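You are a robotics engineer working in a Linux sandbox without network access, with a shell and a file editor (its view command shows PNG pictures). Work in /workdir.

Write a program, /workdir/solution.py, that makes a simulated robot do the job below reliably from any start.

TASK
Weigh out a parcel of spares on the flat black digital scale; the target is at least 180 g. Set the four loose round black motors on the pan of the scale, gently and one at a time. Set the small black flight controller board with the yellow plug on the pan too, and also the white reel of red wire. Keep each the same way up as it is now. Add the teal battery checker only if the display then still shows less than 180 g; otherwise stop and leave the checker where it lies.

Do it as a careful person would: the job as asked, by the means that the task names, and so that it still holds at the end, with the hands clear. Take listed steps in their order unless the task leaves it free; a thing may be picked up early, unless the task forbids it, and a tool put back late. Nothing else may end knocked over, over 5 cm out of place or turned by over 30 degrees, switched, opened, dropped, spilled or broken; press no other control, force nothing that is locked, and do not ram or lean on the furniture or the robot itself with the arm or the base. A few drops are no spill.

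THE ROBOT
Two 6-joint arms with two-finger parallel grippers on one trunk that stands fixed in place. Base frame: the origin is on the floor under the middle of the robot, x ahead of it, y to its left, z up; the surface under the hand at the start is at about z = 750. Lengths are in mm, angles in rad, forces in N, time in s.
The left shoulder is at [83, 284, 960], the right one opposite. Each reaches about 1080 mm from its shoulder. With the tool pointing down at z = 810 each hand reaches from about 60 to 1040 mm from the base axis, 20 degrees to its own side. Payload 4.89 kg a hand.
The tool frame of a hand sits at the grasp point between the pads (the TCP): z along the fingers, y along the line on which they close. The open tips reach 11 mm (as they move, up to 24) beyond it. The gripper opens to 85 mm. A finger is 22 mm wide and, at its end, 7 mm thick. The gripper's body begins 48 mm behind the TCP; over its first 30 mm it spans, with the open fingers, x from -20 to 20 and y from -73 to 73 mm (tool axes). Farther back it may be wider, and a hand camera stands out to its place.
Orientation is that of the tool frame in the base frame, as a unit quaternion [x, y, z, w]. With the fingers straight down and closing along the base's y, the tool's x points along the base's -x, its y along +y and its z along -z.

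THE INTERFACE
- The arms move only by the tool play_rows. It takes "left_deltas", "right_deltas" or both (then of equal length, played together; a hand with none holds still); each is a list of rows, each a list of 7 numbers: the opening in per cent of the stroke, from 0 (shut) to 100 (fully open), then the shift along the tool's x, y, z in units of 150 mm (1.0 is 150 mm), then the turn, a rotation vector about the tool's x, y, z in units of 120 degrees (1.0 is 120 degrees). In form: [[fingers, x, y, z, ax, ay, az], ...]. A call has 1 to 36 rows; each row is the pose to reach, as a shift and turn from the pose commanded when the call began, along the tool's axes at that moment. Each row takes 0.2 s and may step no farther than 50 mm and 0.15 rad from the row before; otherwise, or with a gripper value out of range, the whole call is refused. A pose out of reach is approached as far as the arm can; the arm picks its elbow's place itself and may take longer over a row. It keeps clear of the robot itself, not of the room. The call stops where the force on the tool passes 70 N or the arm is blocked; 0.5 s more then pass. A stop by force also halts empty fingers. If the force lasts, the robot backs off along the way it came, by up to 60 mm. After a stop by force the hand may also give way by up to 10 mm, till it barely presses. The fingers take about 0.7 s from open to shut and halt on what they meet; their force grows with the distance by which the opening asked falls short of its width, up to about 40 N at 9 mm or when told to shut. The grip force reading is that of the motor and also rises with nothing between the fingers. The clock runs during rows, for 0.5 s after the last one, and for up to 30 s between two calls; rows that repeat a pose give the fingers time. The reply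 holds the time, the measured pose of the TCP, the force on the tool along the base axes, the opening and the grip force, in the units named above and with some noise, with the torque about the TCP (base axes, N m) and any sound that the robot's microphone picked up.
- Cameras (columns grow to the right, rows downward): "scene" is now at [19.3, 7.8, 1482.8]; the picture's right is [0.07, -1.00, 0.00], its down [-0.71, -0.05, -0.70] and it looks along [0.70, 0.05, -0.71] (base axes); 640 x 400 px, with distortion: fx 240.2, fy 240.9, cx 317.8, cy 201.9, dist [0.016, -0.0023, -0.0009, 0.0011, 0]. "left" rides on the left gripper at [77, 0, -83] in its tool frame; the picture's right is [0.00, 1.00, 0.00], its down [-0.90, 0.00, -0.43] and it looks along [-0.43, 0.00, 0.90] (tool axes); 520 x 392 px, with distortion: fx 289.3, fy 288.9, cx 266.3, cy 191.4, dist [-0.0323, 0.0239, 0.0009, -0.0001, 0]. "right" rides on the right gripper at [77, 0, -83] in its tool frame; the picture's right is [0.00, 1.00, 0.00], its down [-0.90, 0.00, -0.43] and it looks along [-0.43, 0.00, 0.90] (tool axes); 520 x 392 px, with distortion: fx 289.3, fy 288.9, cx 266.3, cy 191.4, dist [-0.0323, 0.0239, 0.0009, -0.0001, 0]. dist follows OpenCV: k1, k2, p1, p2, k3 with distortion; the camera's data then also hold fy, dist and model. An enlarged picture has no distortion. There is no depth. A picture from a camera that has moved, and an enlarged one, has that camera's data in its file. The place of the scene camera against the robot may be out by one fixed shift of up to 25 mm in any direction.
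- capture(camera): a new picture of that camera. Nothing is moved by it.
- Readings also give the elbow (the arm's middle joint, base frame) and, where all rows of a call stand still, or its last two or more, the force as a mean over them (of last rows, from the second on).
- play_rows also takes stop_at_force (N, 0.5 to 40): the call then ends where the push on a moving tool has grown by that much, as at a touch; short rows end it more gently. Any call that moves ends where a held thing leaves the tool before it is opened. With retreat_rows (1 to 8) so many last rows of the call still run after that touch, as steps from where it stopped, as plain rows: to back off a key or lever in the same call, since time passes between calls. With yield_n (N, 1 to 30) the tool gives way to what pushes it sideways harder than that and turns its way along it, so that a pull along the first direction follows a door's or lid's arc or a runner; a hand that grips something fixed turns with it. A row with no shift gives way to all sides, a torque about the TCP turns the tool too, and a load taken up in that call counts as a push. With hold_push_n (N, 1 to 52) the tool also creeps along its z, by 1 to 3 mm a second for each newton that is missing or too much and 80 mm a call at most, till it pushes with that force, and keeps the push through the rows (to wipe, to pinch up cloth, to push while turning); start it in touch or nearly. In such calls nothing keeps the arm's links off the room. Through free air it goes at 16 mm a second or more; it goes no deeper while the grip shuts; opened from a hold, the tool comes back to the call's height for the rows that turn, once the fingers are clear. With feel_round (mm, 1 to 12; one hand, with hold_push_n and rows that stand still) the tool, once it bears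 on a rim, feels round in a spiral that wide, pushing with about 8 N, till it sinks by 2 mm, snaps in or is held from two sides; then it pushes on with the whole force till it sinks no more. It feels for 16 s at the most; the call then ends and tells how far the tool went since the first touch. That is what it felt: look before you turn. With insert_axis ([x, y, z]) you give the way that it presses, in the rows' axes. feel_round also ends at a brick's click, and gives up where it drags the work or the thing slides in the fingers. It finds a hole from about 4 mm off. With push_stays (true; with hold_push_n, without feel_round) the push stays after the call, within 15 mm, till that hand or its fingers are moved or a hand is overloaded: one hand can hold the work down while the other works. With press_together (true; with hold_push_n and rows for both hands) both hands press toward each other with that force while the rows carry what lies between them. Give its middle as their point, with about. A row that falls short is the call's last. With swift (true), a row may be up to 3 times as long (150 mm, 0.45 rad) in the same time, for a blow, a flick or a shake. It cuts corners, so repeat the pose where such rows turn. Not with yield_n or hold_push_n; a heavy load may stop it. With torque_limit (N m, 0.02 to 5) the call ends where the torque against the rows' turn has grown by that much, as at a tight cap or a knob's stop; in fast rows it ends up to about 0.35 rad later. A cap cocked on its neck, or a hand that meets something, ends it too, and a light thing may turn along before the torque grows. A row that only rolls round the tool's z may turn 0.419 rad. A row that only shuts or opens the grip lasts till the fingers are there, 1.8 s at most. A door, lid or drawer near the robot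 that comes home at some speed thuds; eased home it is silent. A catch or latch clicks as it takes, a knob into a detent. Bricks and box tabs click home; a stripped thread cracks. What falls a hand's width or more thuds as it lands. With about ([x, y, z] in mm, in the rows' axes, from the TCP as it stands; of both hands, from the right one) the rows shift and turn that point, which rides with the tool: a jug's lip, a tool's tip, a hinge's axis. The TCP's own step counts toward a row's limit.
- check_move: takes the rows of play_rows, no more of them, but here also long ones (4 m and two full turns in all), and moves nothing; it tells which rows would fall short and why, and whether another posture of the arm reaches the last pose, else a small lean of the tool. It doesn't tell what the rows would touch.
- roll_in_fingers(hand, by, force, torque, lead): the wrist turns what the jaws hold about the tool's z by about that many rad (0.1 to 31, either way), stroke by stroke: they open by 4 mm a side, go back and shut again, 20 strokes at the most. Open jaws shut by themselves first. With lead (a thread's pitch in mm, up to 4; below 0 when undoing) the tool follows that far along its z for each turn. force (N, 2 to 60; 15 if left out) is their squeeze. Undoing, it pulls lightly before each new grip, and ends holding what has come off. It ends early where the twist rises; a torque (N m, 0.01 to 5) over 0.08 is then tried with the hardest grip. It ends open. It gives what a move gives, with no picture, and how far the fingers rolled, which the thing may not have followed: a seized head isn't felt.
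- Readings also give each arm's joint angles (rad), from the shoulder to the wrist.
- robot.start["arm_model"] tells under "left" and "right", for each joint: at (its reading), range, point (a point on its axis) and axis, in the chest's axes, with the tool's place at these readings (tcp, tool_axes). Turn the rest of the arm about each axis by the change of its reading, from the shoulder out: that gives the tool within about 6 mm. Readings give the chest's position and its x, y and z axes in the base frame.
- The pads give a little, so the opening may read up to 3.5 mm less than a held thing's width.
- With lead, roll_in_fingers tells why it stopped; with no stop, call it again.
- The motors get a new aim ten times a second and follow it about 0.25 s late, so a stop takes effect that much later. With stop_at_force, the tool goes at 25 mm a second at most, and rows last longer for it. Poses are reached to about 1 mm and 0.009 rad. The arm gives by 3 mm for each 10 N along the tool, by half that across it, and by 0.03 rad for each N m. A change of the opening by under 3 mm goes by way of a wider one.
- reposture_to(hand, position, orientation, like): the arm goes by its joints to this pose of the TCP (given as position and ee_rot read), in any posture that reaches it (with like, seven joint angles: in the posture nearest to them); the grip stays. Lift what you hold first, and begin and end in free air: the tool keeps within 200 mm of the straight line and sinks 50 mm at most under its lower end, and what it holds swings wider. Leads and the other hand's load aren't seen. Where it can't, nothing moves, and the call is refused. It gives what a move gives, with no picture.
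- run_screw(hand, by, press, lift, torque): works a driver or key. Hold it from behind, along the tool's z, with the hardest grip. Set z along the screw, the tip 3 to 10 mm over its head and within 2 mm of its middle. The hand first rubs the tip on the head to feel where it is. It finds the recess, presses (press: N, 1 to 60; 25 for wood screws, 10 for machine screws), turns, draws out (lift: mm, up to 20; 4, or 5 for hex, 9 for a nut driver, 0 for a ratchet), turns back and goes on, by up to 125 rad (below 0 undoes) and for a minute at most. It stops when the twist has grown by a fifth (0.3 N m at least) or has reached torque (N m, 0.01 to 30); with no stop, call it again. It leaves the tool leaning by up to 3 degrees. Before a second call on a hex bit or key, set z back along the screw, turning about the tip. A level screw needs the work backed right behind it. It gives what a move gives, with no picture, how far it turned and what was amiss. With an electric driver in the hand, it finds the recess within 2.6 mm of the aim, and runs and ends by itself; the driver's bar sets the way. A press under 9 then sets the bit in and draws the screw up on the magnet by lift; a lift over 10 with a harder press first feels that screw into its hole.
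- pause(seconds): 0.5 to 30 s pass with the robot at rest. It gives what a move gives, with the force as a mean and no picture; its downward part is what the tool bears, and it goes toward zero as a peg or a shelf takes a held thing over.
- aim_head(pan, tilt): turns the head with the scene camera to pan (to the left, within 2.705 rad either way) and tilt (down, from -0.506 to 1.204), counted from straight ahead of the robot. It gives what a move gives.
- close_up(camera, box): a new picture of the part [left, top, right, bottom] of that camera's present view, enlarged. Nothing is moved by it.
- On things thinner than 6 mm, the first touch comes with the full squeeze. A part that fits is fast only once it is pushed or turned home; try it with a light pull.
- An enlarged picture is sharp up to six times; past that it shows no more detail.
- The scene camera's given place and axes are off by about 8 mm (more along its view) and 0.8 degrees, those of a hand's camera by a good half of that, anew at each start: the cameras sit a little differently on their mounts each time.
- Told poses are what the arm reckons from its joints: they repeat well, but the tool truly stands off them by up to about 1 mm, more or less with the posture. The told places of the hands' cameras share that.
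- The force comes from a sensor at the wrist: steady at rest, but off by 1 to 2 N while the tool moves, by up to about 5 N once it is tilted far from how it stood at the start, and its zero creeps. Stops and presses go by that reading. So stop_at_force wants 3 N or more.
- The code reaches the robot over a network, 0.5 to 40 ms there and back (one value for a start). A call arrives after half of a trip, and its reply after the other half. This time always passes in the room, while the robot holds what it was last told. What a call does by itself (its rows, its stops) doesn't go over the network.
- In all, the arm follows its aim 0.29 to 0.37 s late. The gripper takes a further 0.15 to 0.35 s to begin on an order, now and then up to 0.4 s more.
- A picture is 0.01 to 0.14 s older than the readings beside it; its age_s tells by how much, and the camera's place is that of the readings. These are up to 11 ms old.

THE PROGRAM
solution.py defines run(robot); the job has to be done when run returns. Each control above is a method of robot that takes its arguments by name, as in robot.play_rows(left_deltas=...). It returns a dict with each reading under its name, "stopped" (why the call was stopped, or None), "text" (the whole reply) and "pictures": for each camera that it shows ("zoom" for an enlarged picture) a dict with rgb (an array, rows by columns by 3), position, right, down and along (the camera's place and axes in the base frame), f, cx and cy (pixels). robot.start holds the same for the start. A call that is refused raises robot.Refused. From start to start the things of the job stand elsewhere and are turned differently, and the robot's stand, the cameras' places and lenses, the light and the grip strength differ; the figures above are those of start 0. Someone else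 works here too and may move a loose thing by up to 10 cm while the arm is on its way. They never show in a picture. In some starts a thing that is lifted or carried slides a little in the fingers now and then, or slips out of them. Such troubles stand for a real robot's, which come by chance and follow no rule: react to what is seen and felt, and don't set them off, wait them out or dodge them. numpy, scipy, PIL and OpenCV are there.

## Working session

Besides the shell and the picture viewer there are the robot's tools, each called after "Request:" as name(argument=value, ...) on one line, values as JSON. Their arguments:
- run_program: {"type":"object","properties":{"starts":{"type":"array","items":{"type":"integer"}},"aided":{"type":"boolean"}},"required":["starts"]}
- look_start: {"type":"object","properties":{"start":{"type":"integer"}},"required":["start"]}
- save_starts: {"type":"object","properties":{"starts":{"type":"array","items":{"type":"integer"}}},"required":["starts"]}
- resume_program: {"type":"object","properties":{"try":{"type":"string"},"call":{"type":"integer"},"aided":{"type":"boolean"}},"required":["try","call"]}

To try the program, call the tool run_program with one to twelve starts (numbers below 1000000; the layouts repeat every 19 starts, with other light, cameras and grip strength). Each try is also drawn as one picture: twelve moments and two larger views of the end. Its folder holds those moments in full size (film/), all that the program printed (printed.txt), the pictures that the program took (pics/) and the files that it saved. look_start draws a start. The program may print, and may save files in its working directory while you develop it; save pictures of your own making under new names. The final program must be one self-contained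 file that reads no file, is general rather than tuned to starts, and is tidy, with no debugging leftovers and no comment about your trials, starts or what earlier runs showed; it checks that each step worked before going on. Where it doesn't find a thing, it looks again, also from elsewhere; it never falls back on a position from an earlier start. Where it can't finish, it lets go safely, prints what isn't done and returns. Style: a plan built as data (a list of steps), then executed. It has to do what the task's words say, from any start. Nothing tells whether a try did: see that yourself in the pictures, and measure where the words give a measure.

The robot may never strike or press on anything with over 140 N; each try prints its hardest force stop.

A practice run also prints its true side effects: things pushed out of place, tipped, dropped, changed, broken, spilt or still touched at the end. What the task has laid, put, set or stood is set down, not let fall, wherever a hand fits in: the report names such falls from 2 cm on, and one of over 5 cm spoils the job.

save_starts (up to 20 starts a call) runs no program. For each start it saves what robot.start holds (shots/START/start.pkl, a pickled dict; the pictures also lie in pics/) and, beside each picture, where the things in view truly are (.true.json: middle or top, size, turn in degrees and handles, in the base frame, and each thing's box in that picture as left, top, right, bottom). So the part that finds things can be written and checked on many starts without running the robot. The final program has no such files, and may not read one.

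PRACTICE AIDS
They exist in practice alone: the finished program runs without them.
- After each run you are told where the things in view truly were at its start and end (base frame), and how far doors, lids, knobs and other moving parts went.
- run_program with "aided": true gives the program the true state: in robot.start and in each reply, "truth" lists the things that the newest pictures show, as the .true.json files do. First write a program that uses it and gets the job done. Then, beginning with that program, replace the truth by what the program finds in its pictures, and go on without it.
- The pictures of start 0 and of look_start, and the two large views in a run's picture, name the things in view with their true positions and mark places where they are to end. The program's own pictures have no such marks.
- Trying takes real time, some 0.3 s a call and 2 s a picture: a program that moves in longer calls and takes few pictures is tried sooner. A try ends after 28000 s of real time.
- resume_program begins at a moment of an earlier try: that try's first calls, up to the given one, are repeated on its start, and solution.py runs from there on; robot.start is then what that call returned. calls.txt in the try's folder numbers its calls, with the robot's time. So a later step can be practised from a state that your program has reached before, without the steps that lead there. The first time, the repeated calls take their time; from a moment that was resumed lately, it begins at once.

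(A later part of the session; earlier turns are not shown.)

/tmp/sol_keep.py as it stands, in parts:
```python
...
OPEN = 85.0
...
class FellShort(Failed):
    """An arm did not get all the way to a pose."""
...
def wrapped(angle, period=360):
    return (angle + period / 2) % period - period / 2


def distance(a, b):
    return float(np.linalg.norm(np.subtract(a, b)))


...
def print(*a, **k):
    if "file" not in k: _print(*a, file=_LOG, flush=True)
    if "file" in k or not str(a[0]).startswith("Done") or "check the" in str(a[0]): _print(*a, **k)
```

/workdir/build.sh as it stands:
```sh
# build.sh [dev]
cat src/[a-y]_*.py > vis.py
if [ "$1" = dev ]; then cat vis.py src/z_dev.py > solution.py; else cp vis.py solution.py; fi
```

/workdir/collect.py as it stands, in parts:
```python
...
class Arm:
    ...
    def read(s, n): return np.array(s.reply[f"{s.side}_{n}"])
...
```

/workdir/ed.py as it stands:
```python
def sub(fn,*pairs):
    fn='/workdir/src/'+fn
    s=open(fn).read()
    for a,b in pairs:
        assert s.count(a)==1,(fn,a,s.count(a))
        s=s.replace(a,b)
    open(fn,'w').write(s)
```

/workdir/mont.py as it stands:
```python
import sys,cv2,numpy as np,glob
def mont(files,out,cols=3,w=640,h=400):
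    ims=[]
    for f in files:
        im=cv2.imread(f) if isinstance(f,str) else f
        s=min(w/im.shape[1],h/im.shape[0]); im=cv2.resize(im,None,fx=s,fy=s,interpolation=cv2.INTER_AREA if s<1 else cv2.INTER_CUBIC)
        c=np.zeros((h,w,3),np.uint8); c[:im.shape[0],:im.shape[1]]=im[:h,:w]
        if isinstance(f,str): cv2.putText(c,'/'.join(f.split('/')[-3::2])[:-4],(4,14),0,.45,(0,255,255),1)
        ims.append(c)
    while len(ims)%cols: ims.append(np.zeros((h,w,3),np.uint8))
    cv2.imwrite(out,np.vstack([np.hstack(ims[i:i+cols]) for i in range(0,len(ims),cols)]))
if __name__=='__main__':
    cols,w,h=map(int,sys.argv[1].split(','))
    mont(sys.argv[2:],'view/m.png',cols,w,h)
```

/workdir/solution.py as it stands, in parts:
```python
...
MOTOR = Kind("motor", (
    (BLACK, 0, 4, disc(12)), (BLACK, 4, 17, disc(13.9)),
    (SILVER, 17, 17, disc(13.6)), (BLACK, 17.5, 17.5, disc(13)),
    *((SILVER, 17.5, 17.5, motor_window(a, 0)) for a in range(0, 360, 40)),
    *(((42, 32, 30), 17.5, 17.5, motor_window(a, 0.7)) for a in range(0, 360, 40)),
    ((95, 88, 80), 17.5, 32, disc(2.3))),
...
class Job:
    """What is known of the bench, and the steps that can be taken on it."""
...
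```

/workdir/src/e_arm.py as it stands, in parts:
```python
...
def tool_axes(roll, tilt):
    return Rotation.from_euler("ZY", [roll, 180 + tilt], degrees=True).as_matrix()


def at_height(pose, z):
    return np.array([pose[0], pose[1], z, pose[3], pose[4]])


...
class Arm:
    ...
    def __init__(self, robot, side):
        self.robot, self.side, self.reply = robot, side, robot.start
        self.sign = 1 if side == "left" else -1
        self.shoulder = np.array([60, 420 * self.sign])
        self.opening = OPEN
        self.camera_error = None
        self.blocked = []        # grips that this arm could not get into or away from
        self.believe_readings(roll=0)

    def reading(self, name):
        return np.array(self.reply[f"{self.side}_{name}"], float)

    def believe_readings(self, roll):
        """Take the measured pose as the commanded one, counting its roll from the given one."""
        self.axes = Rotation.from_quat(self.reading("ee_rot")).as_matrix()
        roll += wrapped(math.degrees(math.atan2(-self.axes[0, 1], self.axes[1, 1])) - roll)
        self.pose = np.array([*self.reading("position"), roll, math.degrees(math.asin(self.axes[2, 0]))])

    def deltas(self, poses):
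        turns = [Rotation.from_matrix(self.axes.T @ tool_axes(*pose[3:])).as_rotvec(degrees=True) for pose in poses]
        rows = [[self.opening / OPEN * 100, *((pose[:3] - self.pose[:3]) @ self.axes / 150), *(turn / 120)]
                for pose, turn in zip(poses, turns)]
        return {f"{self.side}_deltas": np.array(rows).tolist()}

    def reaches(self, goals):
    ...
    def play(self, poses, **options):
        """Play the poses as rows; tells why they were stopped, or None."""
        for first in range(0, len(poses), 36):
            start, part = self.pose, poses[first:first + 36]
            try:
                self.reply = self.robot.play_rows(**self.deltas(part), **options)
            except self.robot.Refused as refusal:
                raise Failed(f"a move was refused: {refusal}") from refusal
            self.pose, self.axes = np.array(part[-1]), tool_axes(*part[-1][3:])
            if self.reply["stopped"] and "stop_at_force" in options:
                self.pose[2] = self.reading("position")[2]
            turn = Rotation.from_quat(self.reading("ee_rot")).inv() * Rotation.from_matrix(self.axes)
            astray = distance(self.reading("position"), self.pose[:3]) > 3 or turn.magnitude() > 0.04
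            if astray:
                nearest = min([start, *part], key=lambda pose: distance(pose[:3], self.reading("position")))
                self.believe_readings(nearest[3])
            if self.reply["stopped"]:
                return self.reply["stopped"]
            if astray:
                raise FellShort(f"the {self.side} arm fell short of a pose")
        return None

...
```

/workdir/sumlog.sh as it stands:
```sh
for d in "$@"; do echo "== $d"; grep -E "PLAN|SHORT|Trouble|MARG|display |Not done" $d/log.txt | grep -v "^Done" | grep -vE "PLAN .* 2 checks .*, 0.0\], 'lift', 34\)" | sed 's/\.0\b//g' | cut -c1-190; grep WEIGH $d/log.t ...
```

Request:
run_program(starts=[30,25])

```text
start 30: the program ran to its end; ended at 40 s after 19 calls; force stops 0; side effects: none; picture: runs/011_start30/film.png
truly, at the start (base frame, mm): wire reel middle [408.0, -306.0, 764.0], turned -14.0 degrees; digital scale pan top [540.0, 165.0, 768.0], turned 0.0 degrees; flight controller board middle [916.0, 105.0, 754.0], turned -102.0 degrees; spare motor middle [268.0, -49.0, 752.0], turned -40.0 degrees; power supply switch middle [759.0, -339.0, 866.0], turned to -18.0 degrees (shut -18.0, open 18.0); voltage dial middle [726.0, -339.0, 786.0], turned to -100.0 degrees (shut -100.0, open 100.0); black battery wire middle [628.0, -313.0, 758.0]; red battery wire middle [629.0, -324.0, 758.0]; pitch stick middle [589.0, -184.0, 804.0], turned to 0.0 degrees (shut -25.0, open 25.0); red battery wire middle [628.0, -275.0, 758.0]; battery pack middle [558.0, -322.0, 766.0], turned 3.0 degrees; black battery wire middle [629.0, -265.0, 758.0]; green prop nut middle [715.0, 281.0, 789.0], turned -90.0 degrees; blue pack's plug middle [673.0, -316.0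, 754.0], turned -87.0 degrees; test lead socket middle [613.0, -355.0, 754.0], turned -90.0 degrees; battery pack middle [560.0, -265.0, 764.0], turned -4.0 degrees
truly, at the end (base frame, mm): wire reel middle [408.0, -306.0, 764.0], turned -14.0 degrees; digital scale pan top [540.0, 165.0, 768.0], turned 0.0 degrees; flight controller board middle [916.0, 105.0, 754.0], turned -102.0 degrees; spare motor middle [268.0, -49.0, 752.0], turned -40.0 degrees; power supply switch middle [759.0, -339.0, 866.0], turned to -18.0 degrees (shut -18.0, open 18.0); voltage dial middle [726.0, -339.0, 786.0], turned to -100.0 degrees (shut -100.0, open 100.0); black battery wire middle [628.0, -313.0, 758.0]; red battery wire middle [629.0, -324.0, 758.0]; pitch stick middle [589.0, -184.0, 804.0], turned to 0.0 degrees (shut -25.0, open 25.0); red battery wire middle [628.0, -275.0, 758.0]; battery pack middle [558.0, -322.0, 766.0], turned 3.0 degrees; black battery wire middle [629.0, -265.0, 758.0]; blue pack's plug middle [673.0, -316.0, 754.0], turned -87.0 degrees; test lead socket middle [613.0, -355.0, 754.0], turned -90.0 degrees; battery pack middle [560.0, -265.0, 764.0], turned -4.0 degrees; red pack's plug middle [673.0, -273.0, 754.0], turned -94.0 degrees
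truly, parts that move: power supply switch turns from -18 (shut) to 18 (open) degrees: -18 at the start, -18 to -18 on the way, -18 at the end; voltage dial turns from -100 (shut) to 100 (open) degrees: -100 at the start, -100 to -100 on the way, -100 at the end; pitch stick turns from -25 (shut) to 25 (open) degrees: 0 at the start, 0 to 0 on the way, 0 at the end; spare motor's bell turns from 0 (shut) to 360 (open) degrees: 0 at the start, 0 to 0 on the way, 0 at the end; spare motor's bell turns from 0 (shut) to 360 (open) degrees: 0 at the start, 0 to 0 on the way, 0 at the end; spare motor's bell turns from 0 (shut) to 360 (open) degrees: 0 at the start, 0 to 0 on the way, 0 at the end; spare motor's bell turns from 0 (shut) to 360 (open) degrees: 0 at the start, 0 to 0 on the way, 0 at the end; throttle stick turns from -25 (shut) to 25 (open) degrees: -25 at the start, -25 to -25 on the way, -25 at the end
[0.0, 1.0, 0.0, 0.0] [643.8, 224.7, 997.5]
go [400.0, 450.0, 1020.0, 0.0, 0.0] [-0.3  0.2 -0.1] [0. 0. 0.]
go [850.0, 50.0, 930.0, 0.0, -20.0] [-0.6 -0.2  0. ] [ 1.3 -0.6  4.3]
go [300.0, 100.0, 930.0, -60.0, 0.0] [ 0.4  0.4 -0.5] [ 2.5 -3.7  4.4]
go [500.0, 200.0, 930.0, 75.0, -14.0] [ 0.3  0.6 -0.2] [ 0.1 -0.2 -3.9]
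go [900.0, 100.0, 930.0, 150.0, 25.0] [-0.1 -0.2  0.1] [-3.  -1.1  2.9]
go [500.0, -50.0, 930.0, 0.0, 0.0] [ 0.4 -0.1  0.4] [0. 0. 0.]
go [250.0, 170.0, 930.0, 0.0, 0.0] [ 0.2  0.4 -0.1] [0. 2. 0.]
go [600.0, 200.0, 930.0, -128.0, -15.0] [0.5 0.1 0.2] [ 0.5 -0.4 -1. ]
go [400.0, 450.0, 1020.0, 0.0, 0.0] [ 0.3  0.3 -0.5] [-4.  2.  2.]
short [400.0, 450.0, 1010.0, 0.0, 0.0] [0.5 0.2 0.1] [-4.  2.  2.]
clock: 39.6
left_position: [400.5, 450.2, 1010.1]
left_ee_rot: [-0.001, 1.0, -0.002, -0.001]
left_contact_force: [0.4, 0.2, -0.5]
left_moment: [-0.01, 0.05, 0.01]
left_gripper_width: 85.1
left_grasp_force: 0.1
left_joint angles: [-0.494, -0.396, 0.0, 2.224, 1.824, 1.569, -0.492]
left_elbow: [-80.8, 335.9, 1352.0]
right_position: [628.8, -313.0, 976.9]
right_ee_rot: [0.0, 1.0, 0.0, -0.001]
right_contact_force: [0.4, 0.1, 0.2]
right_moment: [-0.01, 0.07, 0.0]
right_gripper_width: 85.1
right_grasp_force: 0.0
right_joint angles: [-0.047, 0.244, 0.0, 1.73, 1.972, 1.571, -0.047]
right_elbow: [163.1, -418.1, 1372.1]
left joints allow a turn about the tool's z of: [2.443, -3.491]
chest position: [0.0, 0.1, 959.9]
chest axes: [[1.0, 0.0, 0.0], [0.0, 1.0, 0.0], [0.0, 0.0, 1.0]]
head pan, tilt: [-0.157, 0.96]

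start 25: the program ran to its end; ended at 40 s after 19 calls; force stops 0; side effects: none; picture: runs/011_start25/film.png
truly, at the start (base frame, mm): wire reel middle [410.0, -386.0, 764.0], turned -131.0 degrees; digital scale pan top [490.0, 115.0, 768.0], turned 0.0 degrees; flight controller board middle [850.0, 15.0, 754.0], turned -82.0 degrees; spare motor middle [450.0, -65.0, 752.0], turned -176.0 degrees; spare motor middle [236.0, -104.0, 752.0], turned 133.0 degrees; spare motor middle [260.0, -36.0, 752.0], turned 106.0 degrees; spare motor middle [217.0, 172.0, 752.0], turned -158.0 degrees; digital scale middle [490.0, 97.0, 759.0], turned 0.0 degrees; pitch stick middle [539.0, -234.0, 804.0], turned to 0.0 degrees (shut -25.0, open 25.0); neon aerial holder middle [644.0, 117.0, 782.0], turned 25.0 degrees; digital scale tare button middle [545.0, 11.0, 769.0], slid to -0.0 (shut 0.0, open 2.0); power supply switch middle [709.0, -389.0, 866.0], turned to -18.0 degrees (shut -18.0, open 18.0); green prop nut middle [665.0, 231.0, 789.0], turned -90.0 degrees; pitch stick gimbal middle [539.0, -234.0, 786.0], turned to -0.0 degrees (shut -22.0, open 22.0); radio power switch middle [509.0, -193.0, 799.0], turned to -18.0 degrees (shut -18.0, open 18.0); pink propeller middle [649.0, 230.0, 784.0], turned -90.0 degrees
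truly, at the end (base frame, mm): wire reel middle [410.0, -386.0, 764.0], turned -131.0 degrees; digital scale pan top [490.0, 115.0, 768.0], turned 0.0 degrees; flight controller board middle [850.0, 15.0, 754.0], turned -82.0 degrees; spare motor middle [450.0, -65.0, 752.0], turned -176.0 degrees; spare motor middle [236.0, -104.0, 752.0], turned 133.0 degrees; spare motor middle [260.0, -36.0, 752.0], turned 106.0 degrees; spare motor middle [217.0, 172.0, 752.0], turned -158.0 degrees; pitch stick middle [539.0, -234.0, 804.0], turned to 0.0 degrees (shut -25.0, open 25.0); power supply switch middle [709.0, -389.0, 866.0], turned to -18.0 degrees (shut -18.0, open 18.0); pitch stick gimbal middle [539.0, -234.0, 786.0], turned to -0.0 degrees (shut -22.0, open 22.0); radio power switch middle [509.0, -193.0, 799.0], turned to -18.0 degrees (shut -18.0, open 18.0); throttle stick middle [521.0, -148.0, 802.0], turned to -25.0 degrees (shut -25.0, open 25.0); arm switch middle [565.0, -135.0, 799.0], turned to -18.0 degrees (shut -18.0, open 18.0); charger start key middle [719.0, -256.0, 808.0], slid to -0.0 (shut 0.0, open 2.0); battery pack middle [510.0, -315.0, 764.0], turned -4.0 degrees; radio controller middle [546.0, -189.0, 769.0], turned -84.0 degrees
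truly, parts that move: pitch stick turns from -25 (shut) to 25 (open) degrees: 0 at the start, 0 to 0 on the way, 0 at the end; digital scale tare button slides from 0 (shut) to 2 (open) mm: -0 at the start, -0 to -0 on the way, -0 at the end; power supply switch turns from -18 (shut) to 18 (open) degrees: -18 at the start, -18 to -18 on the way, -18 at the end; pitch stick gimbal turns from -22 (shut) to 22 (open) degrees: -0 at the start, -0 to -0 on the way, -0 at the end; radio power switch turns from -18 (shut) to 18 (open) degrees: -18 at the start, -18 to -18 on the way, -18 at the end; throttle stick turns from -25 (shut) to 25 (open) degrees: -25 at the start, -25 to -25 on the way, -25 at the end; arm switch turns from -18 (shut) to 18 (open) degrees: -18 at the start, -18 to -18 on the way, -18 at the end; charger start key slides from 0 (shut) to 2 (open) mm: -0 at the start, -0 to -0 on the way, -0 at the end
[0.0, 1.0, 0.0, 0.0] [547.3, 120.8, 1012.4]
go [400.0, 450.0, 1020.0, 0.0, 0.0] [ 0.  -0.5 -0.4] [-2.  0. -0.]
go [850.0, 50.0, 930.0, 0.0, -20.0] [ 0.  -0.4 -0.2] [2.  1.3 0.3]
go [300.0, 100.0, 930.0, -60.0, 0.0] [ 0.   0.  -0.3] [ 3.5 -2.  -0. ]
go [500.0, 200.0, 930.0, 75.0, -14.0] [ 0.   0.2 -0.4] [-2.4  2.2  2. ]
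go [900.0, 100.0, 930.0, 150.0, 25.0] [ 0.2 -0.3  0.1] [-1.7  0.6 -1. ]
go [500.0, -50.0, 930.0, 0.0, 0.0] [-0.3  0.4  0. ] [-0.  2.  2.]
go [250.0, 170.0, 930.0, 0.0, 0.0] [ 0.4  0.  -0.7] [-0.  2.  2.]
go [600.0, 200.0, 930.0, -128.0, -15.0] [ 0.1 -0.3  0. ] [ 1.6 -2.1  0.9]
go [400.0, 450.0, 1020.0, 0.0, 0.0] [ 0.2 -0.3 -0.5] [-4. -4. -0.]
short [400.0, 450.0, 1010.0, 0.0, 0.0] [0.4 0.  0.3] [-4. -4. -0.]
clock: 40.0
left_position: [400.4, 450.0, 1010.3]
left_ee_rot: [0.0, 1.0, -0.002, 0.002]
left_contact_force: [-0.1, 0.5, 0.2]
left_moment: [-0.09, -0.02, -0.02]
left_gripper_width: 85.1
left_grasp_force: 0.0
left_joint angles: [-0.494, -0.401, 0.0, 2.229, 1.829, 1.566, -0.494]
left_elbow: [-82.9, 335.0, 1351.0]
right_position: [559.8, -277.0, 1058.9]
right_ee_rot: [0.001, 1.0, 0.0, 0.0]
right_contact_force: [0.4, -0.5, 0.3]
right_moment: [0.06, 0.05, 0.01]
right_gripper_width: 85.1
right_grasp_force: 0.0
right_joint angles: [0.017, 0.045, 0.0, 1.74, 1.785, 1.571, 0.019]
right_elbow: [79.2, -413.1, 1385.0]
left joints allow a turn about the tool's z of: [2.443, -3.491]
chest position: [0.0, -0.1, 960.0]
chest axes: [[1.0, 0.0, 0.0], [0.0, 1.0, 0.0], [0.0, 0.0, 1.0]]
head pan, tilt: [0.024, 0.866]
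```

```bash
cd /workdir && grep -rh -m1 "as much as was asked" runs/00[3-5]*/printed.txt runs/00[3-6]*/log.txt 2>/dev/null | head -2 | cut -c1-400; python3 - <<'E'
from ed import sub
sub('e_arm.py',
('''        self.believe_readings(roll=0)
''','''        self.axes = self.measured_axes()     # as last commanded
        self.pose = self.measured_pose(roll=0)
'''),
('''    def believe_readings(self, roll):
        """Take the measured pose as the commanded one, counting its roll from the given one."""
        self.axes = Rotation.from_quat(self.reading("ee_rot")).as_matrix()
        roll += wrapped(math.degrees(math.atan2(-self.axes[0, 1], self.axes[1, 1])) - roll)
        self.pose = np.array([*self.reading("position"), roll, math.degrees(math.asin(self.axes[2, 0]))])

    def deltas(self, poses):
        turns = [Rotation.from_matrix(self.axes.T @ tool_axes(*pose[3:])).as_rotvec(degrees=True) for pose in poses]
        rows = [[self.opening / OPEN * 100, *((pose[:3] - self.pose[:3]) @ self.axes / 150), *(turn / 120)]
                for pose, turn in zip(poses, turns)]
        return {f"{self.side}_deltas": np.array(rows).tolist()}
''','''    def measured_axes(self):
        return Rotation.from_quat(self.reading("ee_rot")).as_matrix()

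    def measured_pose(self, roll):
        """The pose that the readings give, its roll counted from the given one."""
        axes = self.measured_axes()
        roll += wrapped(math.degrees(math.atan2(-axes[0, 1], axes[1, 1])) - roll)
        return np.array([*self.reading("position"), roll, math.degrees(math.asin(axes[2, 0]))])

    def deltas(self, poses):
        shifts = (np.array(poses)[:, :3] - self.reading("position")) @ self.axes
        turns = [Rotation.from_matrix(self.axes.T @ tool_axes(*pose[3:])).as_rotvec(degrees=True) for pose in poses]
        rows = np.c_[np.full(len(poses), self.opening / OPEN * 100), shifts / 150, np.array(turns) / 120]
        return {f"{self.side}_deltas": rows.tolist()}
'''),
('''            self.pose, self.axes = np.array(part[-1]), tool_axes(*part[-1][3:])
            if self.reply["stopped"] and "stop_at_force" in options:
                self.pose[2] = self.reading("position")[2]
            turn = Rotation.from_quat(self.reading("ee_rot")).inv() * Rotation.from_matrix(self.axes)
            astray = distance(self.reading("position"), self.pose[:3]) > 3 or turn.magnitude() > 0.04
            if astray:
                nearest = min([start, *part], key=lambda pose: distance(pose[:3], self.reading("position")))
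                self.believe_readings(nearest[3])
            if self.reply["stopped"]:
                return self.reply["stopped"]
            if astray:
                raise FellShort(f"the {self.side} arm fell short of a pose")
''','''            stopped, position = self.reply["stopped"], self.reading("position")
            nearest = min([*part[::-1], start], key=lambda pose: distance(pose[:3], position))
            measured = self.measured_pose(nearest[3])
            self.pose = at_height(part[-1], position[2] if stopped else part[-1][2])
            astray = distance(measured[:3], self.pose[:3]) > 4 or distance(measured[3:], self.pose[3:]) > 2.5
            self.axes = self.measured_axes() if stopped or astray else tool_axes(*self.pose[3:])
            if astray:
                self.pose = measured
            if stopped:
                return stopped
            if astray:
                raise FellShort(f"the {self.side} arm fell short of a pose")
'''))
E
sh build.sh dev; python3 -c "import solution"; rm -f log.txt
```

```text
left [420 200 755] [420.1, 199.6, 760.8] stopped in row 28 (left hand): the force on the tool changed by as much as was asked; the commanded pose now lies on the row's line, as far along as the tool got 12.7 [-0.1, 0.1, 0.7] 85.2 0.0
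```

```bash
cd /workdir && python3 - <<'E'
from ed import sub
sub('e_arm.py',
('''            stopped, position = self.reply["stopped"], self.reading("position")
''','''            stopped, position = self.reply["stopped"] or "", self.reading("position")
'''),
('''            self.axes = self.measured_axes() if stopped or astray else tool_axes(*self.pose[3:])
            if astray:
                self.pose = measured
''','''            if astray or "now the measured one" in stopped:
                self.pose, self.axes = measured, self.measured_axes()
            else:
                self.axes = tool_axes(*self.pose[3:])
'''))
E
sed -n '/def play/,/def move/p' src/e_arm.py; cat >> src/z_dev.py <<'E'
import os as _os
if _os.path.exists("/workdir/FAULTS"): exec(open("/workdir/FAULTS").read())
E
sed -i '$ d' src/z_dev.py; sed -i '$ d' src/z_dev.py; tail -3 src/z_dev.py
cat > faults.py <<'E'

# ---- fault injection (development only)
TARGET_GRAMS = 240
_carry = Job.carry
_forgot = set()
def carry(self, kind, plan):
    _carry(self, kind, plan)
    if kind not in _forgot and (kind is not MOTOR or len(self.delivered) == 3):
        _forgot.add(kind); self.delivered.pop()
Job.carry = carry
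E
sh build.sh dev; cat faults.py >> solution.py;  python3 -c "import solution"; rm -f log.txt
```

```text
    def play(self, poses, **options):
        """Play the poses as rows; tells why they were stopped, or None."""
        for first in range(0, len(poses), 36):
            start, part = self.pose, poses[first:first + 36]
            try:
                self.reply = self.robot.play_rows(**self.deltas(part), **options)
            except self.robot.Refused as refusal:
                raise Failed(f"a move was refused: {refusal}") from refusal
            stopped, position = self.reply["stopped"] or "", self.reading("position")
            nearest = min([*part[::-1], start], key=lambda pose: distance(pose[:3], position))
            measured = self.measured_pose(nearest[3])
            self.pose = at_height(part[-1], position[2] if stopped else part[-1][2])
            astray = distance(measured[:3], self.pose[:3]) > 4 or distance(measured[3:], self.pose[3:]) > 2.5
            if astray or "now the measured one" in stopped:
                self.pose, self.axes = measured, self.measured_axes()
            else:
                self.axes = tool_axes(*self.pose[3:])
            if stopped:
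                return stopped
            if astray:
                raise FellShort(f"the {self.side} arm fell short of a pose")
        return None

    def move(self, *goals, speed=220):
def print(*a, **k):
    if "file" not in k: _print(*a, file=_LOG, flush=True)
    if "file" in k or not str(a[0]).startswith("Done") or "check the" in str(a[0]): _print(*a, **k)
```

Request:
run_program(starts=[38,40])

```text
start 38: the program ran to its end; ended at 615 s after 343 calls; force stops 0; side effects: checker was pushed out of place; checker was to be left alone; picture: runs/012_start38/film.png
truly, at the start (base frame, mm): wire reel middle [345.0, -279.0, 764.0], turned -63.0 degrees; digital scale pan top [540.0, 215.0, 768.0], turned 0.0 degrees; flight controller board middle [897.0, 125.0, 754.0], turned 59.0 degrees; spare motor middle [481.0, -43.0, 752.0], turned 162.0 degrees; spare motor middle [401.0, 53.0, 752.0], turned -100.0 degrees; spare motor middle [334.0, 118.0, 752.0], turned -27.0 degrees; spare motor middle [282.0, 166.0, 752.0], turned -128.0 degrees; green prop nut middle [715.0, 331.0, 789.0], turned -90.0 degrees; pink propeller middle [699.0, 330.0, 784.0], turned -90.0 degrees; blue prop nut middle [651.0, 448.0, 789.0], turned -90.0 degrees; front right motor middle [715.0, 331.0, 772.0], turned to -0.0 degrees (shut 0.0, open 360.0); yellow propeller middle [647.0, 460.0, 784.0], turned -90.0 degrees; pitch stick middle [589.0, -134.0, 804.0], turned to 0.0 degrees (shut -25.0, open 25.0); front battery strap middle [746.0, 432.0, 796.0], turned to 0.0 degrees (shut -20.0, open 20.0); rear right motor middle [651.0, 448.0, 772.0], turned to -0.0 degrees (shut 0.0, open 360.0); radio power switch middle [559.0, -93.0,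 799.0], turned to -18.0 degrees (shut -18.0, open 18.0)
truly, at the end (base frame, mm): wire reel middle [579.0, 179.0, 782.0], turned -93.0 degrees; digital scale pan top [540.0, 215.0, 768.0], turned 0.0 degrees; flight controller board middle [502.0, 220.0, 772.0], turned 139.0 degrees; spare motor middle [521.0, 269.0, 770.0], turned 163.0 degrees; spare motor middle [598.0, 269.0, 770.0], turned -101.0 degrees; spare motor middle [559.0, 268.0, 770.0], turned -25.0 degrees; spare motor middle [483.0, 268.0, 770.0], turned -158.0 degrees; flux brush middle [525.0, -426.0, 758.0], turned 88.0 degrees; spare motor's bell middle [483.0, 268.0, 780.0], turned to 0.0 degrees (shut 0.0, open 360.0); spare motor's bell middle [521.0, 269.0, 780.0], turned to 0.3 degrees (shut 0.0, open 360.0); speed controller board middle [600.0, -460.0, 753.0], turned -82.0 degrees; spare motor's bell middle [559.0, 268.0, 780.0], turned to -1.4 degrees (shut 0.0, open 360.0); yellow propeller middle [647.0, 460.0, 784.0], turned -90.0 degrees; soldering iron cord middle [610.0, -536.0, 757.0]; battery pack middle [558.0, -272.0, 766.0], turned 3.0 degrees; rear right motor middle [651.0, 448.0, 772.0], turned to -0.0 degrees (shut 0.0, open 360.0)
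truly, parts that move: front right motor turns from 0 (shut) to 360 (open) degrees: -0 at the start, -0 to -0 on the way, -0 at the end; pitch stick turns from -25 (shut) to 25 (open) degrees: 0 at the start, 0 to 0 on the way, 0 at the end; front battery strap turns from -20 (shut) to 20 (open) degrees: 0 at the start, 0 to 0 on the way, 0 at the end; rear right motor turns from 0 (shut) to 360 (open) degrees: -0 at the start, -0 to -0 on the way, -0 at the end; radio power switch turns from -18 (shut) to 18 (open) degrees: -18 at the start, -18 to -18 on the way, -18 at the end; pitch stick gimbal turns from -22 (shut) to 22 (open) degrees: -0 at the start, -0 to -0 on the way, -0 at the end; throttle stick turns from -25 (shut) to 25 (open) degrees: -25 at the start, -25 to -25 on the way, -25 at the end; throttle stick gimbal turns from -22 (shut) to 22 (open) degrees: -0 at the start, -0 to -0 on the way, -0 at the end
Trouble (set motor 3 of 4 on the pan): the motor is not seen on the pan, and the display shows 93 g.
Trouble (set motor 3 of 4 on the pan): the motor is no longer under the hand.
Trouble (set the flight controller board on the pan): the flight controller board is not seen on the pan, and the display shows 137 g.
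Trouble (set the reel of red wire on the pan): the wire reel is not seen on the pan, and the display shows 227 g.
Trouble (add the battery checker only if the display shows less than 180 g): the battery checker is not seen on the pan, and the display shows 268 g.
Done: check the parcel; 268 g.

start 40: the program ran to its end; ended at 636 s after 360 calls; force stops 0; side effects: checker was pushed out of place; checker was to be left alone; picture: runs/012_start40/film.png
truly, at the start (base frame, mm): wire reel middle [410.0, -177.0, 764.0], turned -52.0 degrees; digital scale pan top [540.0, 115.0, 768.0], turned 0.0 degrees; flight controller board middle [689.0, 13.0, 754.0], turned 12.0 degrees; spare motor middle [320.0, 25.0, 752.0], turned 157.0 degrees; spare motor middle [278.0, -136.0, 752.0], turned -85.0 degrees; spare motor middle [266.0, 68.0, 752.0], turned -64.0 degrees; spare motor middle [254.0, 179.0, 752.0], turned -95.0 degrees; throttle stick middle [571.0, -148.0, 802.0], turned to -25.0 degrees (shut -25.0, open 25.0); arm switch middle [615.0, -135.0, 799.0], turned to -18.0 degrees (shut -18.0, open 18.0); pitch stick middle [589.0, -234.0, 804.0], turned to 0.0 degrees (shut -25.0, open 25.0); radio power switch middle [559.0, -193.0, 799.0], turned to -18.0 degrees (shut -18.0, open 18.0); throttle stick gimbal middle [579.0, -147.0, 786.0], turned to -0.0 degrees (shut -22.0, open 22.0); pitch stick gimbal middle [589.0, -234.0, 786.0], turned to -0.0 degrees (shut -22.0, open 22.0); radio controller middle [596.0, -189.0, 769.0], turned -84.0 degrees; blue prop nut middle [651.0, 348.0, 789.0], turned -90.0 degrees; yellow propeller middle [647.0, 360.0, 784.0], turned -90.0 degrees
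truly, at the end (base frame, mm): wire reel middle [578.0, 80.0, 782.0], turned -173.0 degrees; digital scale pan top [540.0, 115.0, 768.0], turned 0.0 degrees; flight controller board middle [506.0, 118.0, 772.0], turned 140.0 degrees; spare motor middle [598.0, 167.0, 770.0], turned -173.0 degrees; spare motor middle [488.0, 168.0, 770.0], turned -85.0 degrees; spare motor middle [559.0, 167.0, 770.0], turned -67.0 degrees; spare motor middle [521.0, 168.0, 770.0], turned -105.0 degrees; flux brush middle [525.0, -526.0, 758.0], turned 88.0 degrees; battery pack middle [558.0, -372.0, 766.0], turned 3.0 degrees; battery pack middle [560.0, -315.0, 764.0], turned -4.0 degrees; test lead socket middle [613.0, -405.0, 754.0], turned -90.0 degrees; speed controller board middle [600.0, -560.0, 753.0], turned -82.0 degrees; red battery wire middle [629.0, -374.0, 758.0]; power board middle [635.0, -490.0, 753.0], turned -102.0 degrees; black battery wire middle [628.0, -363.0, 758.0]; yellow propeller middle [647.0, 360.0, 784.0], turned -90.0 degrees
truly, parts that move: throttle stick turns from -25 (shut) to 25 (open) degrees: -25 at the start, -25 to -25 on the way, -25 at the end; arm switch turns from -18 (shut) to 18 (open) degrees: -18 at the start, -18 to -18 on the way, -18 at the end; pitch stick turns from -25 (shut) to 25 (open) degrees: 0 at the start, 0 to 0 on the way, 0 at the end; radio power switch turns from -18 (shut) to 18 (open) degrees: -18 at the start, -18 to -18 on the way, -18 at the end; throttle stick gimbal turns from -22 (shut) to 22 (open) degrees: -0 at the start, -0 to -0 on the way, -0 at the end; pitch stick gimbal turns from -22 (shut) to 22 (open) degrees: -0 at the start, -0 to -0 on the way, -0 at the end; charger start key slides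 from 0 (shut) to 2 (open) mm: -0 at the start, -0 to -0 on the way, -0 at the end; digital scale tare button slides from 0 (shut) to 2 (open) mm: -0 at the start, -0 to -0 on the way, -0 at the end
Trouble (set motor 2 of 4 on the pan): the fingers shut to 0 mm, which is not the motor.
Trouble (set motor 3 of 4 on the pan): the motor is not seen on the pan, and the display shows 93 g.
Trouble (set the flight controller board on the pan): the flight controller board is not seen on the pan, and the display shows 137 g.
Trouble (set the reel of red wire on the pan): the wire reel is not seen on the pan, and the display shows 227 g.
Trouble (add the battery checker only if the display shows less than 180 g): the battery checker is not seen on the pan, and the display shows 268 g.
Done: check the parcel; 268 g.
```

```bash
cd /workdir && sh sumlog.sh runs/012_* | grep -v "not seen"; for s in 38 40; do ls runs/012_start$s/pics/*zoom.png | tail -2 | head -1; done > /tmp/l; python3 mont.py 2,600,450 $(cat /tmp/l); grep -B12 -A10 "no longer" runs/012_start38/log.txt | cut -c1-220
```

```text
== runs/012_start38
PLAN left motor(521.1,268.3,y2,s0.62) 1.8s 2 checks ([521, 268, 796, 0, 0], [497, 268, 812, 0, 0], [523, 268, 796, 0, 0], 'lift', 16)
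Trouble (set motor 3 of 4 on the pan): the motor is no longer under the hand.
PLAN left motor(535.7,187.6,y2,s0.63) 1.9s 2 checks ([536, 188, 796, 0, 0], [528, 203, 812, 0, 0], [521, 268, 796, 0, 0], 'lift', 16)
PLAN left fligh(896.7,137,y284,s0.70) 1.5s 3 checks ([894, 138, 774, -31, 0], [493, 154, 818, 11, 0], [491, 220, 792, 52, 0], 'lift', 44)
PLAN left fligh(493.7,223,y3,s0.68) 1.1s 2 checks ([492, 221, 794, 48, 15], [491, 220, 810, 48, 15], [490, 219, 794, 52, 15], 'lift', 16)
PLAN left wire (578.6,178.1,y0,s0.82) 1.6s 2 checks ([579, 178, 789, 0, 0], [579, 178, 805, 0, 0], [579, 177, 789, -30, 0], 'lift', 16)
 MARGINAL on pan wire (578.7,177.9,y0,s0.81)
 MARGINAL on pan wire (579.4,178.2,y0,s0.74)
 MARGINAL on pan wire (579.4,178.4,y0,s0.74)
WEIGH 268 scale(540,196,y0,s0.76) [('motor', [-58, 72], 0.61), ('motor', [-19, 73], 0.54), ('motor', [19, 72], 0.53), ('motor', [57, 73], 0.51), ('fligh', [-50, 26], 0.72), ('wire ', [39, -18], 0.74), ('batte', [-27, -28], 0.85)]
== runs/012_start40
Trouble (set motor 2 of 4 on the pan): the fingers shut to 0 mm, which is not the motor.
PLAN left motor(523.3,167.3,y15,s0.57) 1.9s 2 checks ([523, 167, 796, 0, 0], [523, 167, 812, 0, 0], [523, 167, 796, 0, 0], 'lift', 16)
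PLAN left fligh(700,21.3,y237,s0.74) 1.5s 5 checks ([699, 24, 774, -78, 0], [595, 72, 808, -13, 0], [491, 120, 792, 52, 0], 'lift', 34)
PLAN left fligh(492.7,121.5,y6,s0.74) 1.7s 2 checks ([491, 119, 792, 51, 0], [492, 119, 808, 51, 0], [494, 119, 792, 52, 0], 'lift', 16)
PLAN left wire (580.8,77.4,y0,s0.87) 1.7s 2 checks ([581, 77, 789, 0, 0], [580, 78, 805, 0, 0], [579, 78, 789, -60, 0], 'lift', 16)
PLAN right batte(299.8,-240.2,y1,s0.84) 1.4s 7 checks ([305, -240, 776, 1, 15], [407, -86, 810, 1, 15], [510, 69, 794, -1, 15], 'lift', 34)
WEIGH 268 scale(540.3,97,y0,s0.75) [('motor', [-52, 70], 0.66), ('motor', [-19, 70], 0.61), ('motor', [18, 69], 0.61), ('motor', [56, 69], 0.59), ('fligh', [-46, 23], 0.7), ('wire ', [37, -17], 0.85), ('batte', [-35, -28], 0.85)]
  play l t186 [500.4, 112.4, 812.5, 0.0, 0.0] [500.5, 112.6, 812.6] w 28.1 F [0.3, -0.5, -0.8]  
  play l t189 [520.7, 268.0, 812.5, 0.0, 0.0] [520.3, 267.7, 812.7] w 28.1 F [0.3, -0.3, -0.2]  
  play l t194 [520.7, 268.0, 790.5, 0.0, 0.0] [520.9, 268.4, 796.4] w 28.1 F [0.1, -0.4, 0.3] TOUCH 
  play l t196 [520.7, 268.0, 796.4, 0.0, 0.0] [520.9, 268.4, 796.4] w 37.6 F [0.2, -0.2, 0.0]  
  play l t197 [520.7, 268.0, 836.4, 0.0, 0.0] [520.7, 267.3, 836.3] w 37.6 F [0.2, -0.2, -0.4]  
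  play l t199 [520.7, 268.0, 920.0, 0.0, 0.0] [520.3, 268.1, 920.3] w 37.6 F [0.3, -0.5, -0.7]  
  play l t201 [534.2, 197.0, 929.4, 0.0, 0.0] [534.5, 197.2, 929.1] w 84.8 F [0.6, -0.3, 0.1]  
WEIGH 93 scale(540.7,196.3,y-1,s0.69) [('motor', [-21.0, 72.0], 0.62), ('motor', [17.0, 72.0], 0.61), ('motor', [55.0, 73.0], 0.6)]
Trouble (set motor 3 of 4 on the pan): the motor is not seen on the pan, and the display shows 93 g.
PLAN left motor(521.1,268.3,y2,s0.62) 1.8s 2 checks ([521.0, 268.0, 796.0, 0.0, 0.0], [497.0, 268.0, 812.0, 0.0, 0.0], [523.0, 268.0, 796.0, 0.0, 0.0], 'lift', 16)
  play l t210 [521.1, 268.3, 841.5, 0.0, 0.0] [521.4, 268.1, 841.4] w 43.9 F [0.1, -0.4, -0.1]  
 low motor(521.1,268.3,y2,s0.62) motor(520.1,271.7,y-10,s0.08)
Trouble (set motor 3 of 4 on the pan): the motor is no longer under the hand.
  play l t212 [521.1, 268.3, 920.0, 0.0, 0.0] [520.5, 268.3, 920.2] w 43.9 F [0.3, -0.3, -0.5]  
  play l t213 [535.2, 196.3, 929.4, 0.0, 0.0] [535.8, 196.4, 929.6] w 84.8 F [0.1, 0.1, -0.3]  
WEIGH 93 scale(539.7,197.0,y0,s0.69) [('motor', [-4.0, -9.0], 0.63), ('motor', [19.0, 71.0], 0.6), ('motor', [57.0, 71.0], 0.58)]
PLAN left motor(535.7,187.6,y2,s0.63) 1.9s 2 checks ([536.0, 188.0, 796.0, 0.0, 0.0], [528.0, 203.0, 812.0, 0.0, 0.0], [521.0, 268.0, 796.0, 0.0, 0.0], 'lift', 16)
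  play l t222 [535.7, 187.6, 841.5, 0.0, 0.0] [535.5, 187.3, 840.6] w 44.6 F [0.2, -0.4, 0.5]  
 low motor(535.7,187.6,y2,s0.63) motor(535.0,187.6,y2,s0.59)
  play l t224 [535.0, 187.6, 841.5, 0.0, 0.0] [534.6, 188.5, 841.6] w 44.6 F [0.2, 0.2, -0.3]  
  play l t227 [535.0, 187.6, 796.5, 0.0, 0.0] [535.3, 186.8, 796.9] w 44.6 F [0.1, -0.2, 0.5]  
  play l t229 [535.0, 187.6, 796.5, 0.0, 0.0] [535.0, 187.5, 796.9] w 27.7 F [0.6, -0.1, 0.6]  
  play l t230 [535.0, 187.6, 812.5, 0.0, 0.0] [535.0, 187.6, 812.4] w 27.7 F [0.3, -0.7, -0.2]  
```

View /workdir/view/m.png

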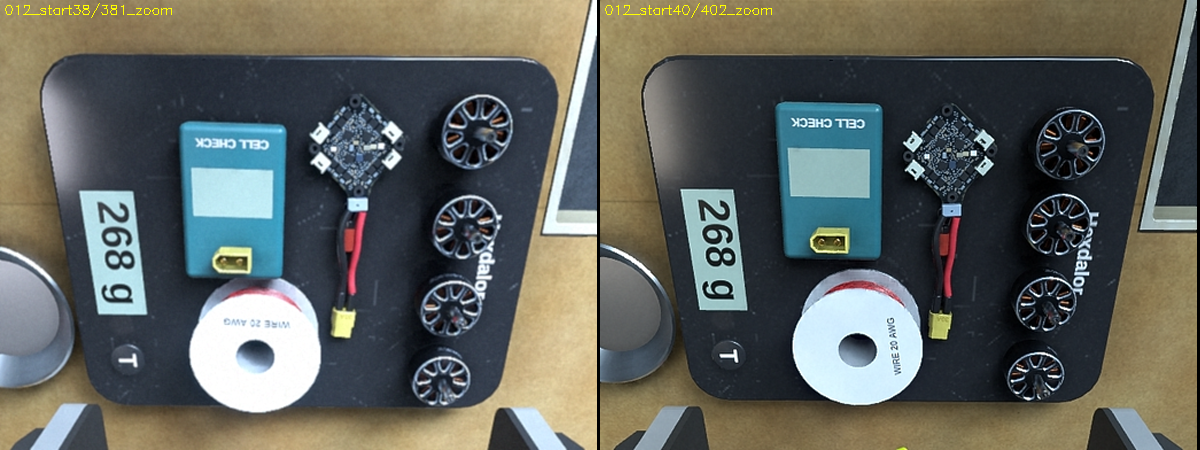

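```bash
cd /workdir && grep -A16 "PLAN.*batte" runs/012_start38/log.txt | cut -c1-200 | head -40
```

```text
PLAN right batte(299.8,-141.2,y1,s0.86) 1.3s 2 checks ([300.0, -141.0, 774.0, 1.0, 0.0], [331.0, -86.0, 808.0, 1.0, 0.0], [513.0, 170.0, 792.0, -1.0, 0.0], 'lift', 34)
  play r t573 [299.8, -141.2, 818.8, 1.0, 0.0] [299.0, -141.1, 818.8] w 60.1 F [0.1, -0.6, -0.5]  
 low batte(299.8,-141.2,y1,s0.86) batte(300.2,-140.8,y1,s0.88)
  play r t575 [300.2, -140.8, 818.8, 1.0, 0.0] [301.0, -140.9, 818.9] w 60.1 F [-0.2, -0.2, -0.8]  
  play r t577 [300.2, -140.8, 773.8, 1.0, 0.0] [299.7, -141.0, 773.5] w 60.1 F [0.5, -0.3, -0.6]  
  play r t579 [300.2, -140.8, 773.8, 1.0, 0.0] [299.7, -141.0, 773.6] w 43.9 F [0.2, 0.0, -0.5]  
  play r t581 [300.2, -140.8, 807.8, 1.0, 0.0] [300.7, -140.5, 808.1] w 43.9 F [0.2, 0.5, -1.5]  
  play r t583 [331.3, -85.7, 807.8, 1.0, 0.0] [331.0, -85.2, 807.9] w 43.9 F [0.6, -0.6, -1.1]  
  play r t586 [512.8, 169.9, 807.8, -1.1, 0.0] [511.1, 170.6, 806.8] w 43.9 F [0.7, -0.2, -1.5]  
  play r t592 [512.8, 169.9, 785.8, -1.1, 0.0] [513.3, 169.8, 791.9] w 43.9 F [0.9, 0.2, 0.6] TOUCH 
  play r t594 [512.8, 169.9, 791.9, -1.1, 0.0] [513.3, 169.8, 791.9] w 52.8 F [0.5, -0.1, 0.1]  
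  play r t596 [512.8, 169.9, 831.9, -1.1, 0.0] [512.4, 169.7, 831.9] w 52.8 F [0.5, -0.1, -1.7]  
  play r t597 [512.8, 169.9, 920.0, -1.1, 0.0] [512.8, 170.4, 920.1] w 52.8 F [0.6, 0.2, -1.3]  
  play r t599 [534.8, 196.3, 929.4, 0.0, 0.0] [534.7, 196.2, 929.3] w 84.8 F [0.8, -0.4, -0.7]  
 MARGINAL on pan wire (579.4,178.2,y0,s0.74)
WEIGH 268 scale(540.0,196.0,y0,s0.76) [('motor', [-58.0, 72.0], 0.61), ('motor', [-19.0, 73.0], 0.55), ('motor', [19.0, 72.0], 0.53), ('motor', [57.0, 73.0], 0.51), ('fligh', [-50.0, 26.0], 0.71), ('w
Trouble (add the battery checker only if the display shows less than 180 g): the battery checker is not seen on the pan, and the display shows 268 g.
```

```bash
cd /workdir && grep -n PLAN runs/010_start37/log.txt | cut -c1-60; python3 mont.py 2,700,700 runs/010_start37/plan06.png runs/010_start36/plan07.png
```

```text
21:PLAN left motor(373.6,-11.9,y29,s0.55) 1.9s 2 checks ([37
42:PLAN left motor(297.0,109.2,y29,s0.53) 1.8s 2 checks ([29
55:PLAN left motor(350.6,116.1,y29,s0.57) 1.9s 2 checks ([35
73:PLAN left motor(342.9,-43.1,y12,s0.55) 1.9s 2 checks ([34
97:PLAN right motor(388.5,-97.3,y1,s0.54) 1.9s 2 checks ([38
123:PLAN left fligh(949.3,108.3,y74,s0.67) 1.7s 18 checks ([
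141:PLAN left fligh(951.0,108.0,y77,s0.68) 1.4s 6 checks ([9
168:PLAN right wire (347.8,-341.2,y0,s0.91) 1.7s 2 checks ([
```

View /workdir/view/m.png

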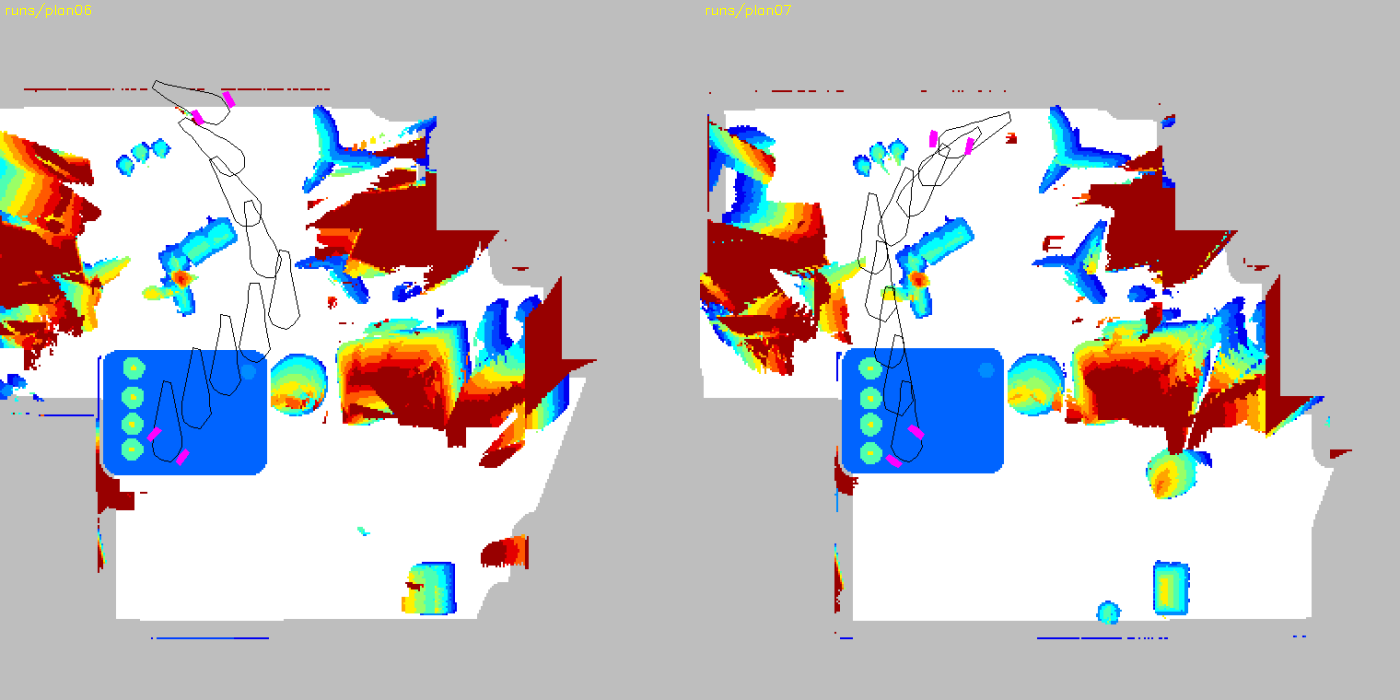

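```bash
cd /workdir && python3 - <<'E'
import json,glob,numpy as np
fs=[]
for f in sorted(glob.glob('runs/010_start37/pics/*left.json'),key=lambda f:int(f.split('/')[-1].split('_')[0])):
    d=json.load(open(f))
    if d['position'][0]>620: fs.append(f[:-4]+'png'); print(f,np.round(d['position']))
import mont; mont.mont(fs[:9],'view/m.png',3,520,392)
E
```

```text
runs/010_start37/pics/218_left.json [818. 107. 976.]
runs/010_start37/pics/221_left.json [ 636.  286. 1005.]
runs/010_start37/pics/225_left.json [ 636.  -17. 1006.]
runs/010_start37/pics/228_left.json [ 773.  273. 1006.]
runs/010_start37/pics/231_left.json [ 773.  -30. 1006.]
runs/010_start37/pics/234_left.json [ 910.  260. 1005.]
runs/010_start37/pics/242_left.json [ 814.   30. 1005.]
runs/010_start37/pics/262_left.json [864.  61. 881.]
runs/010_start37/pics/287_left.json [774. 108. 977.]
runs/010_start37/pics/296_left.json [902. 187. 881.]
```

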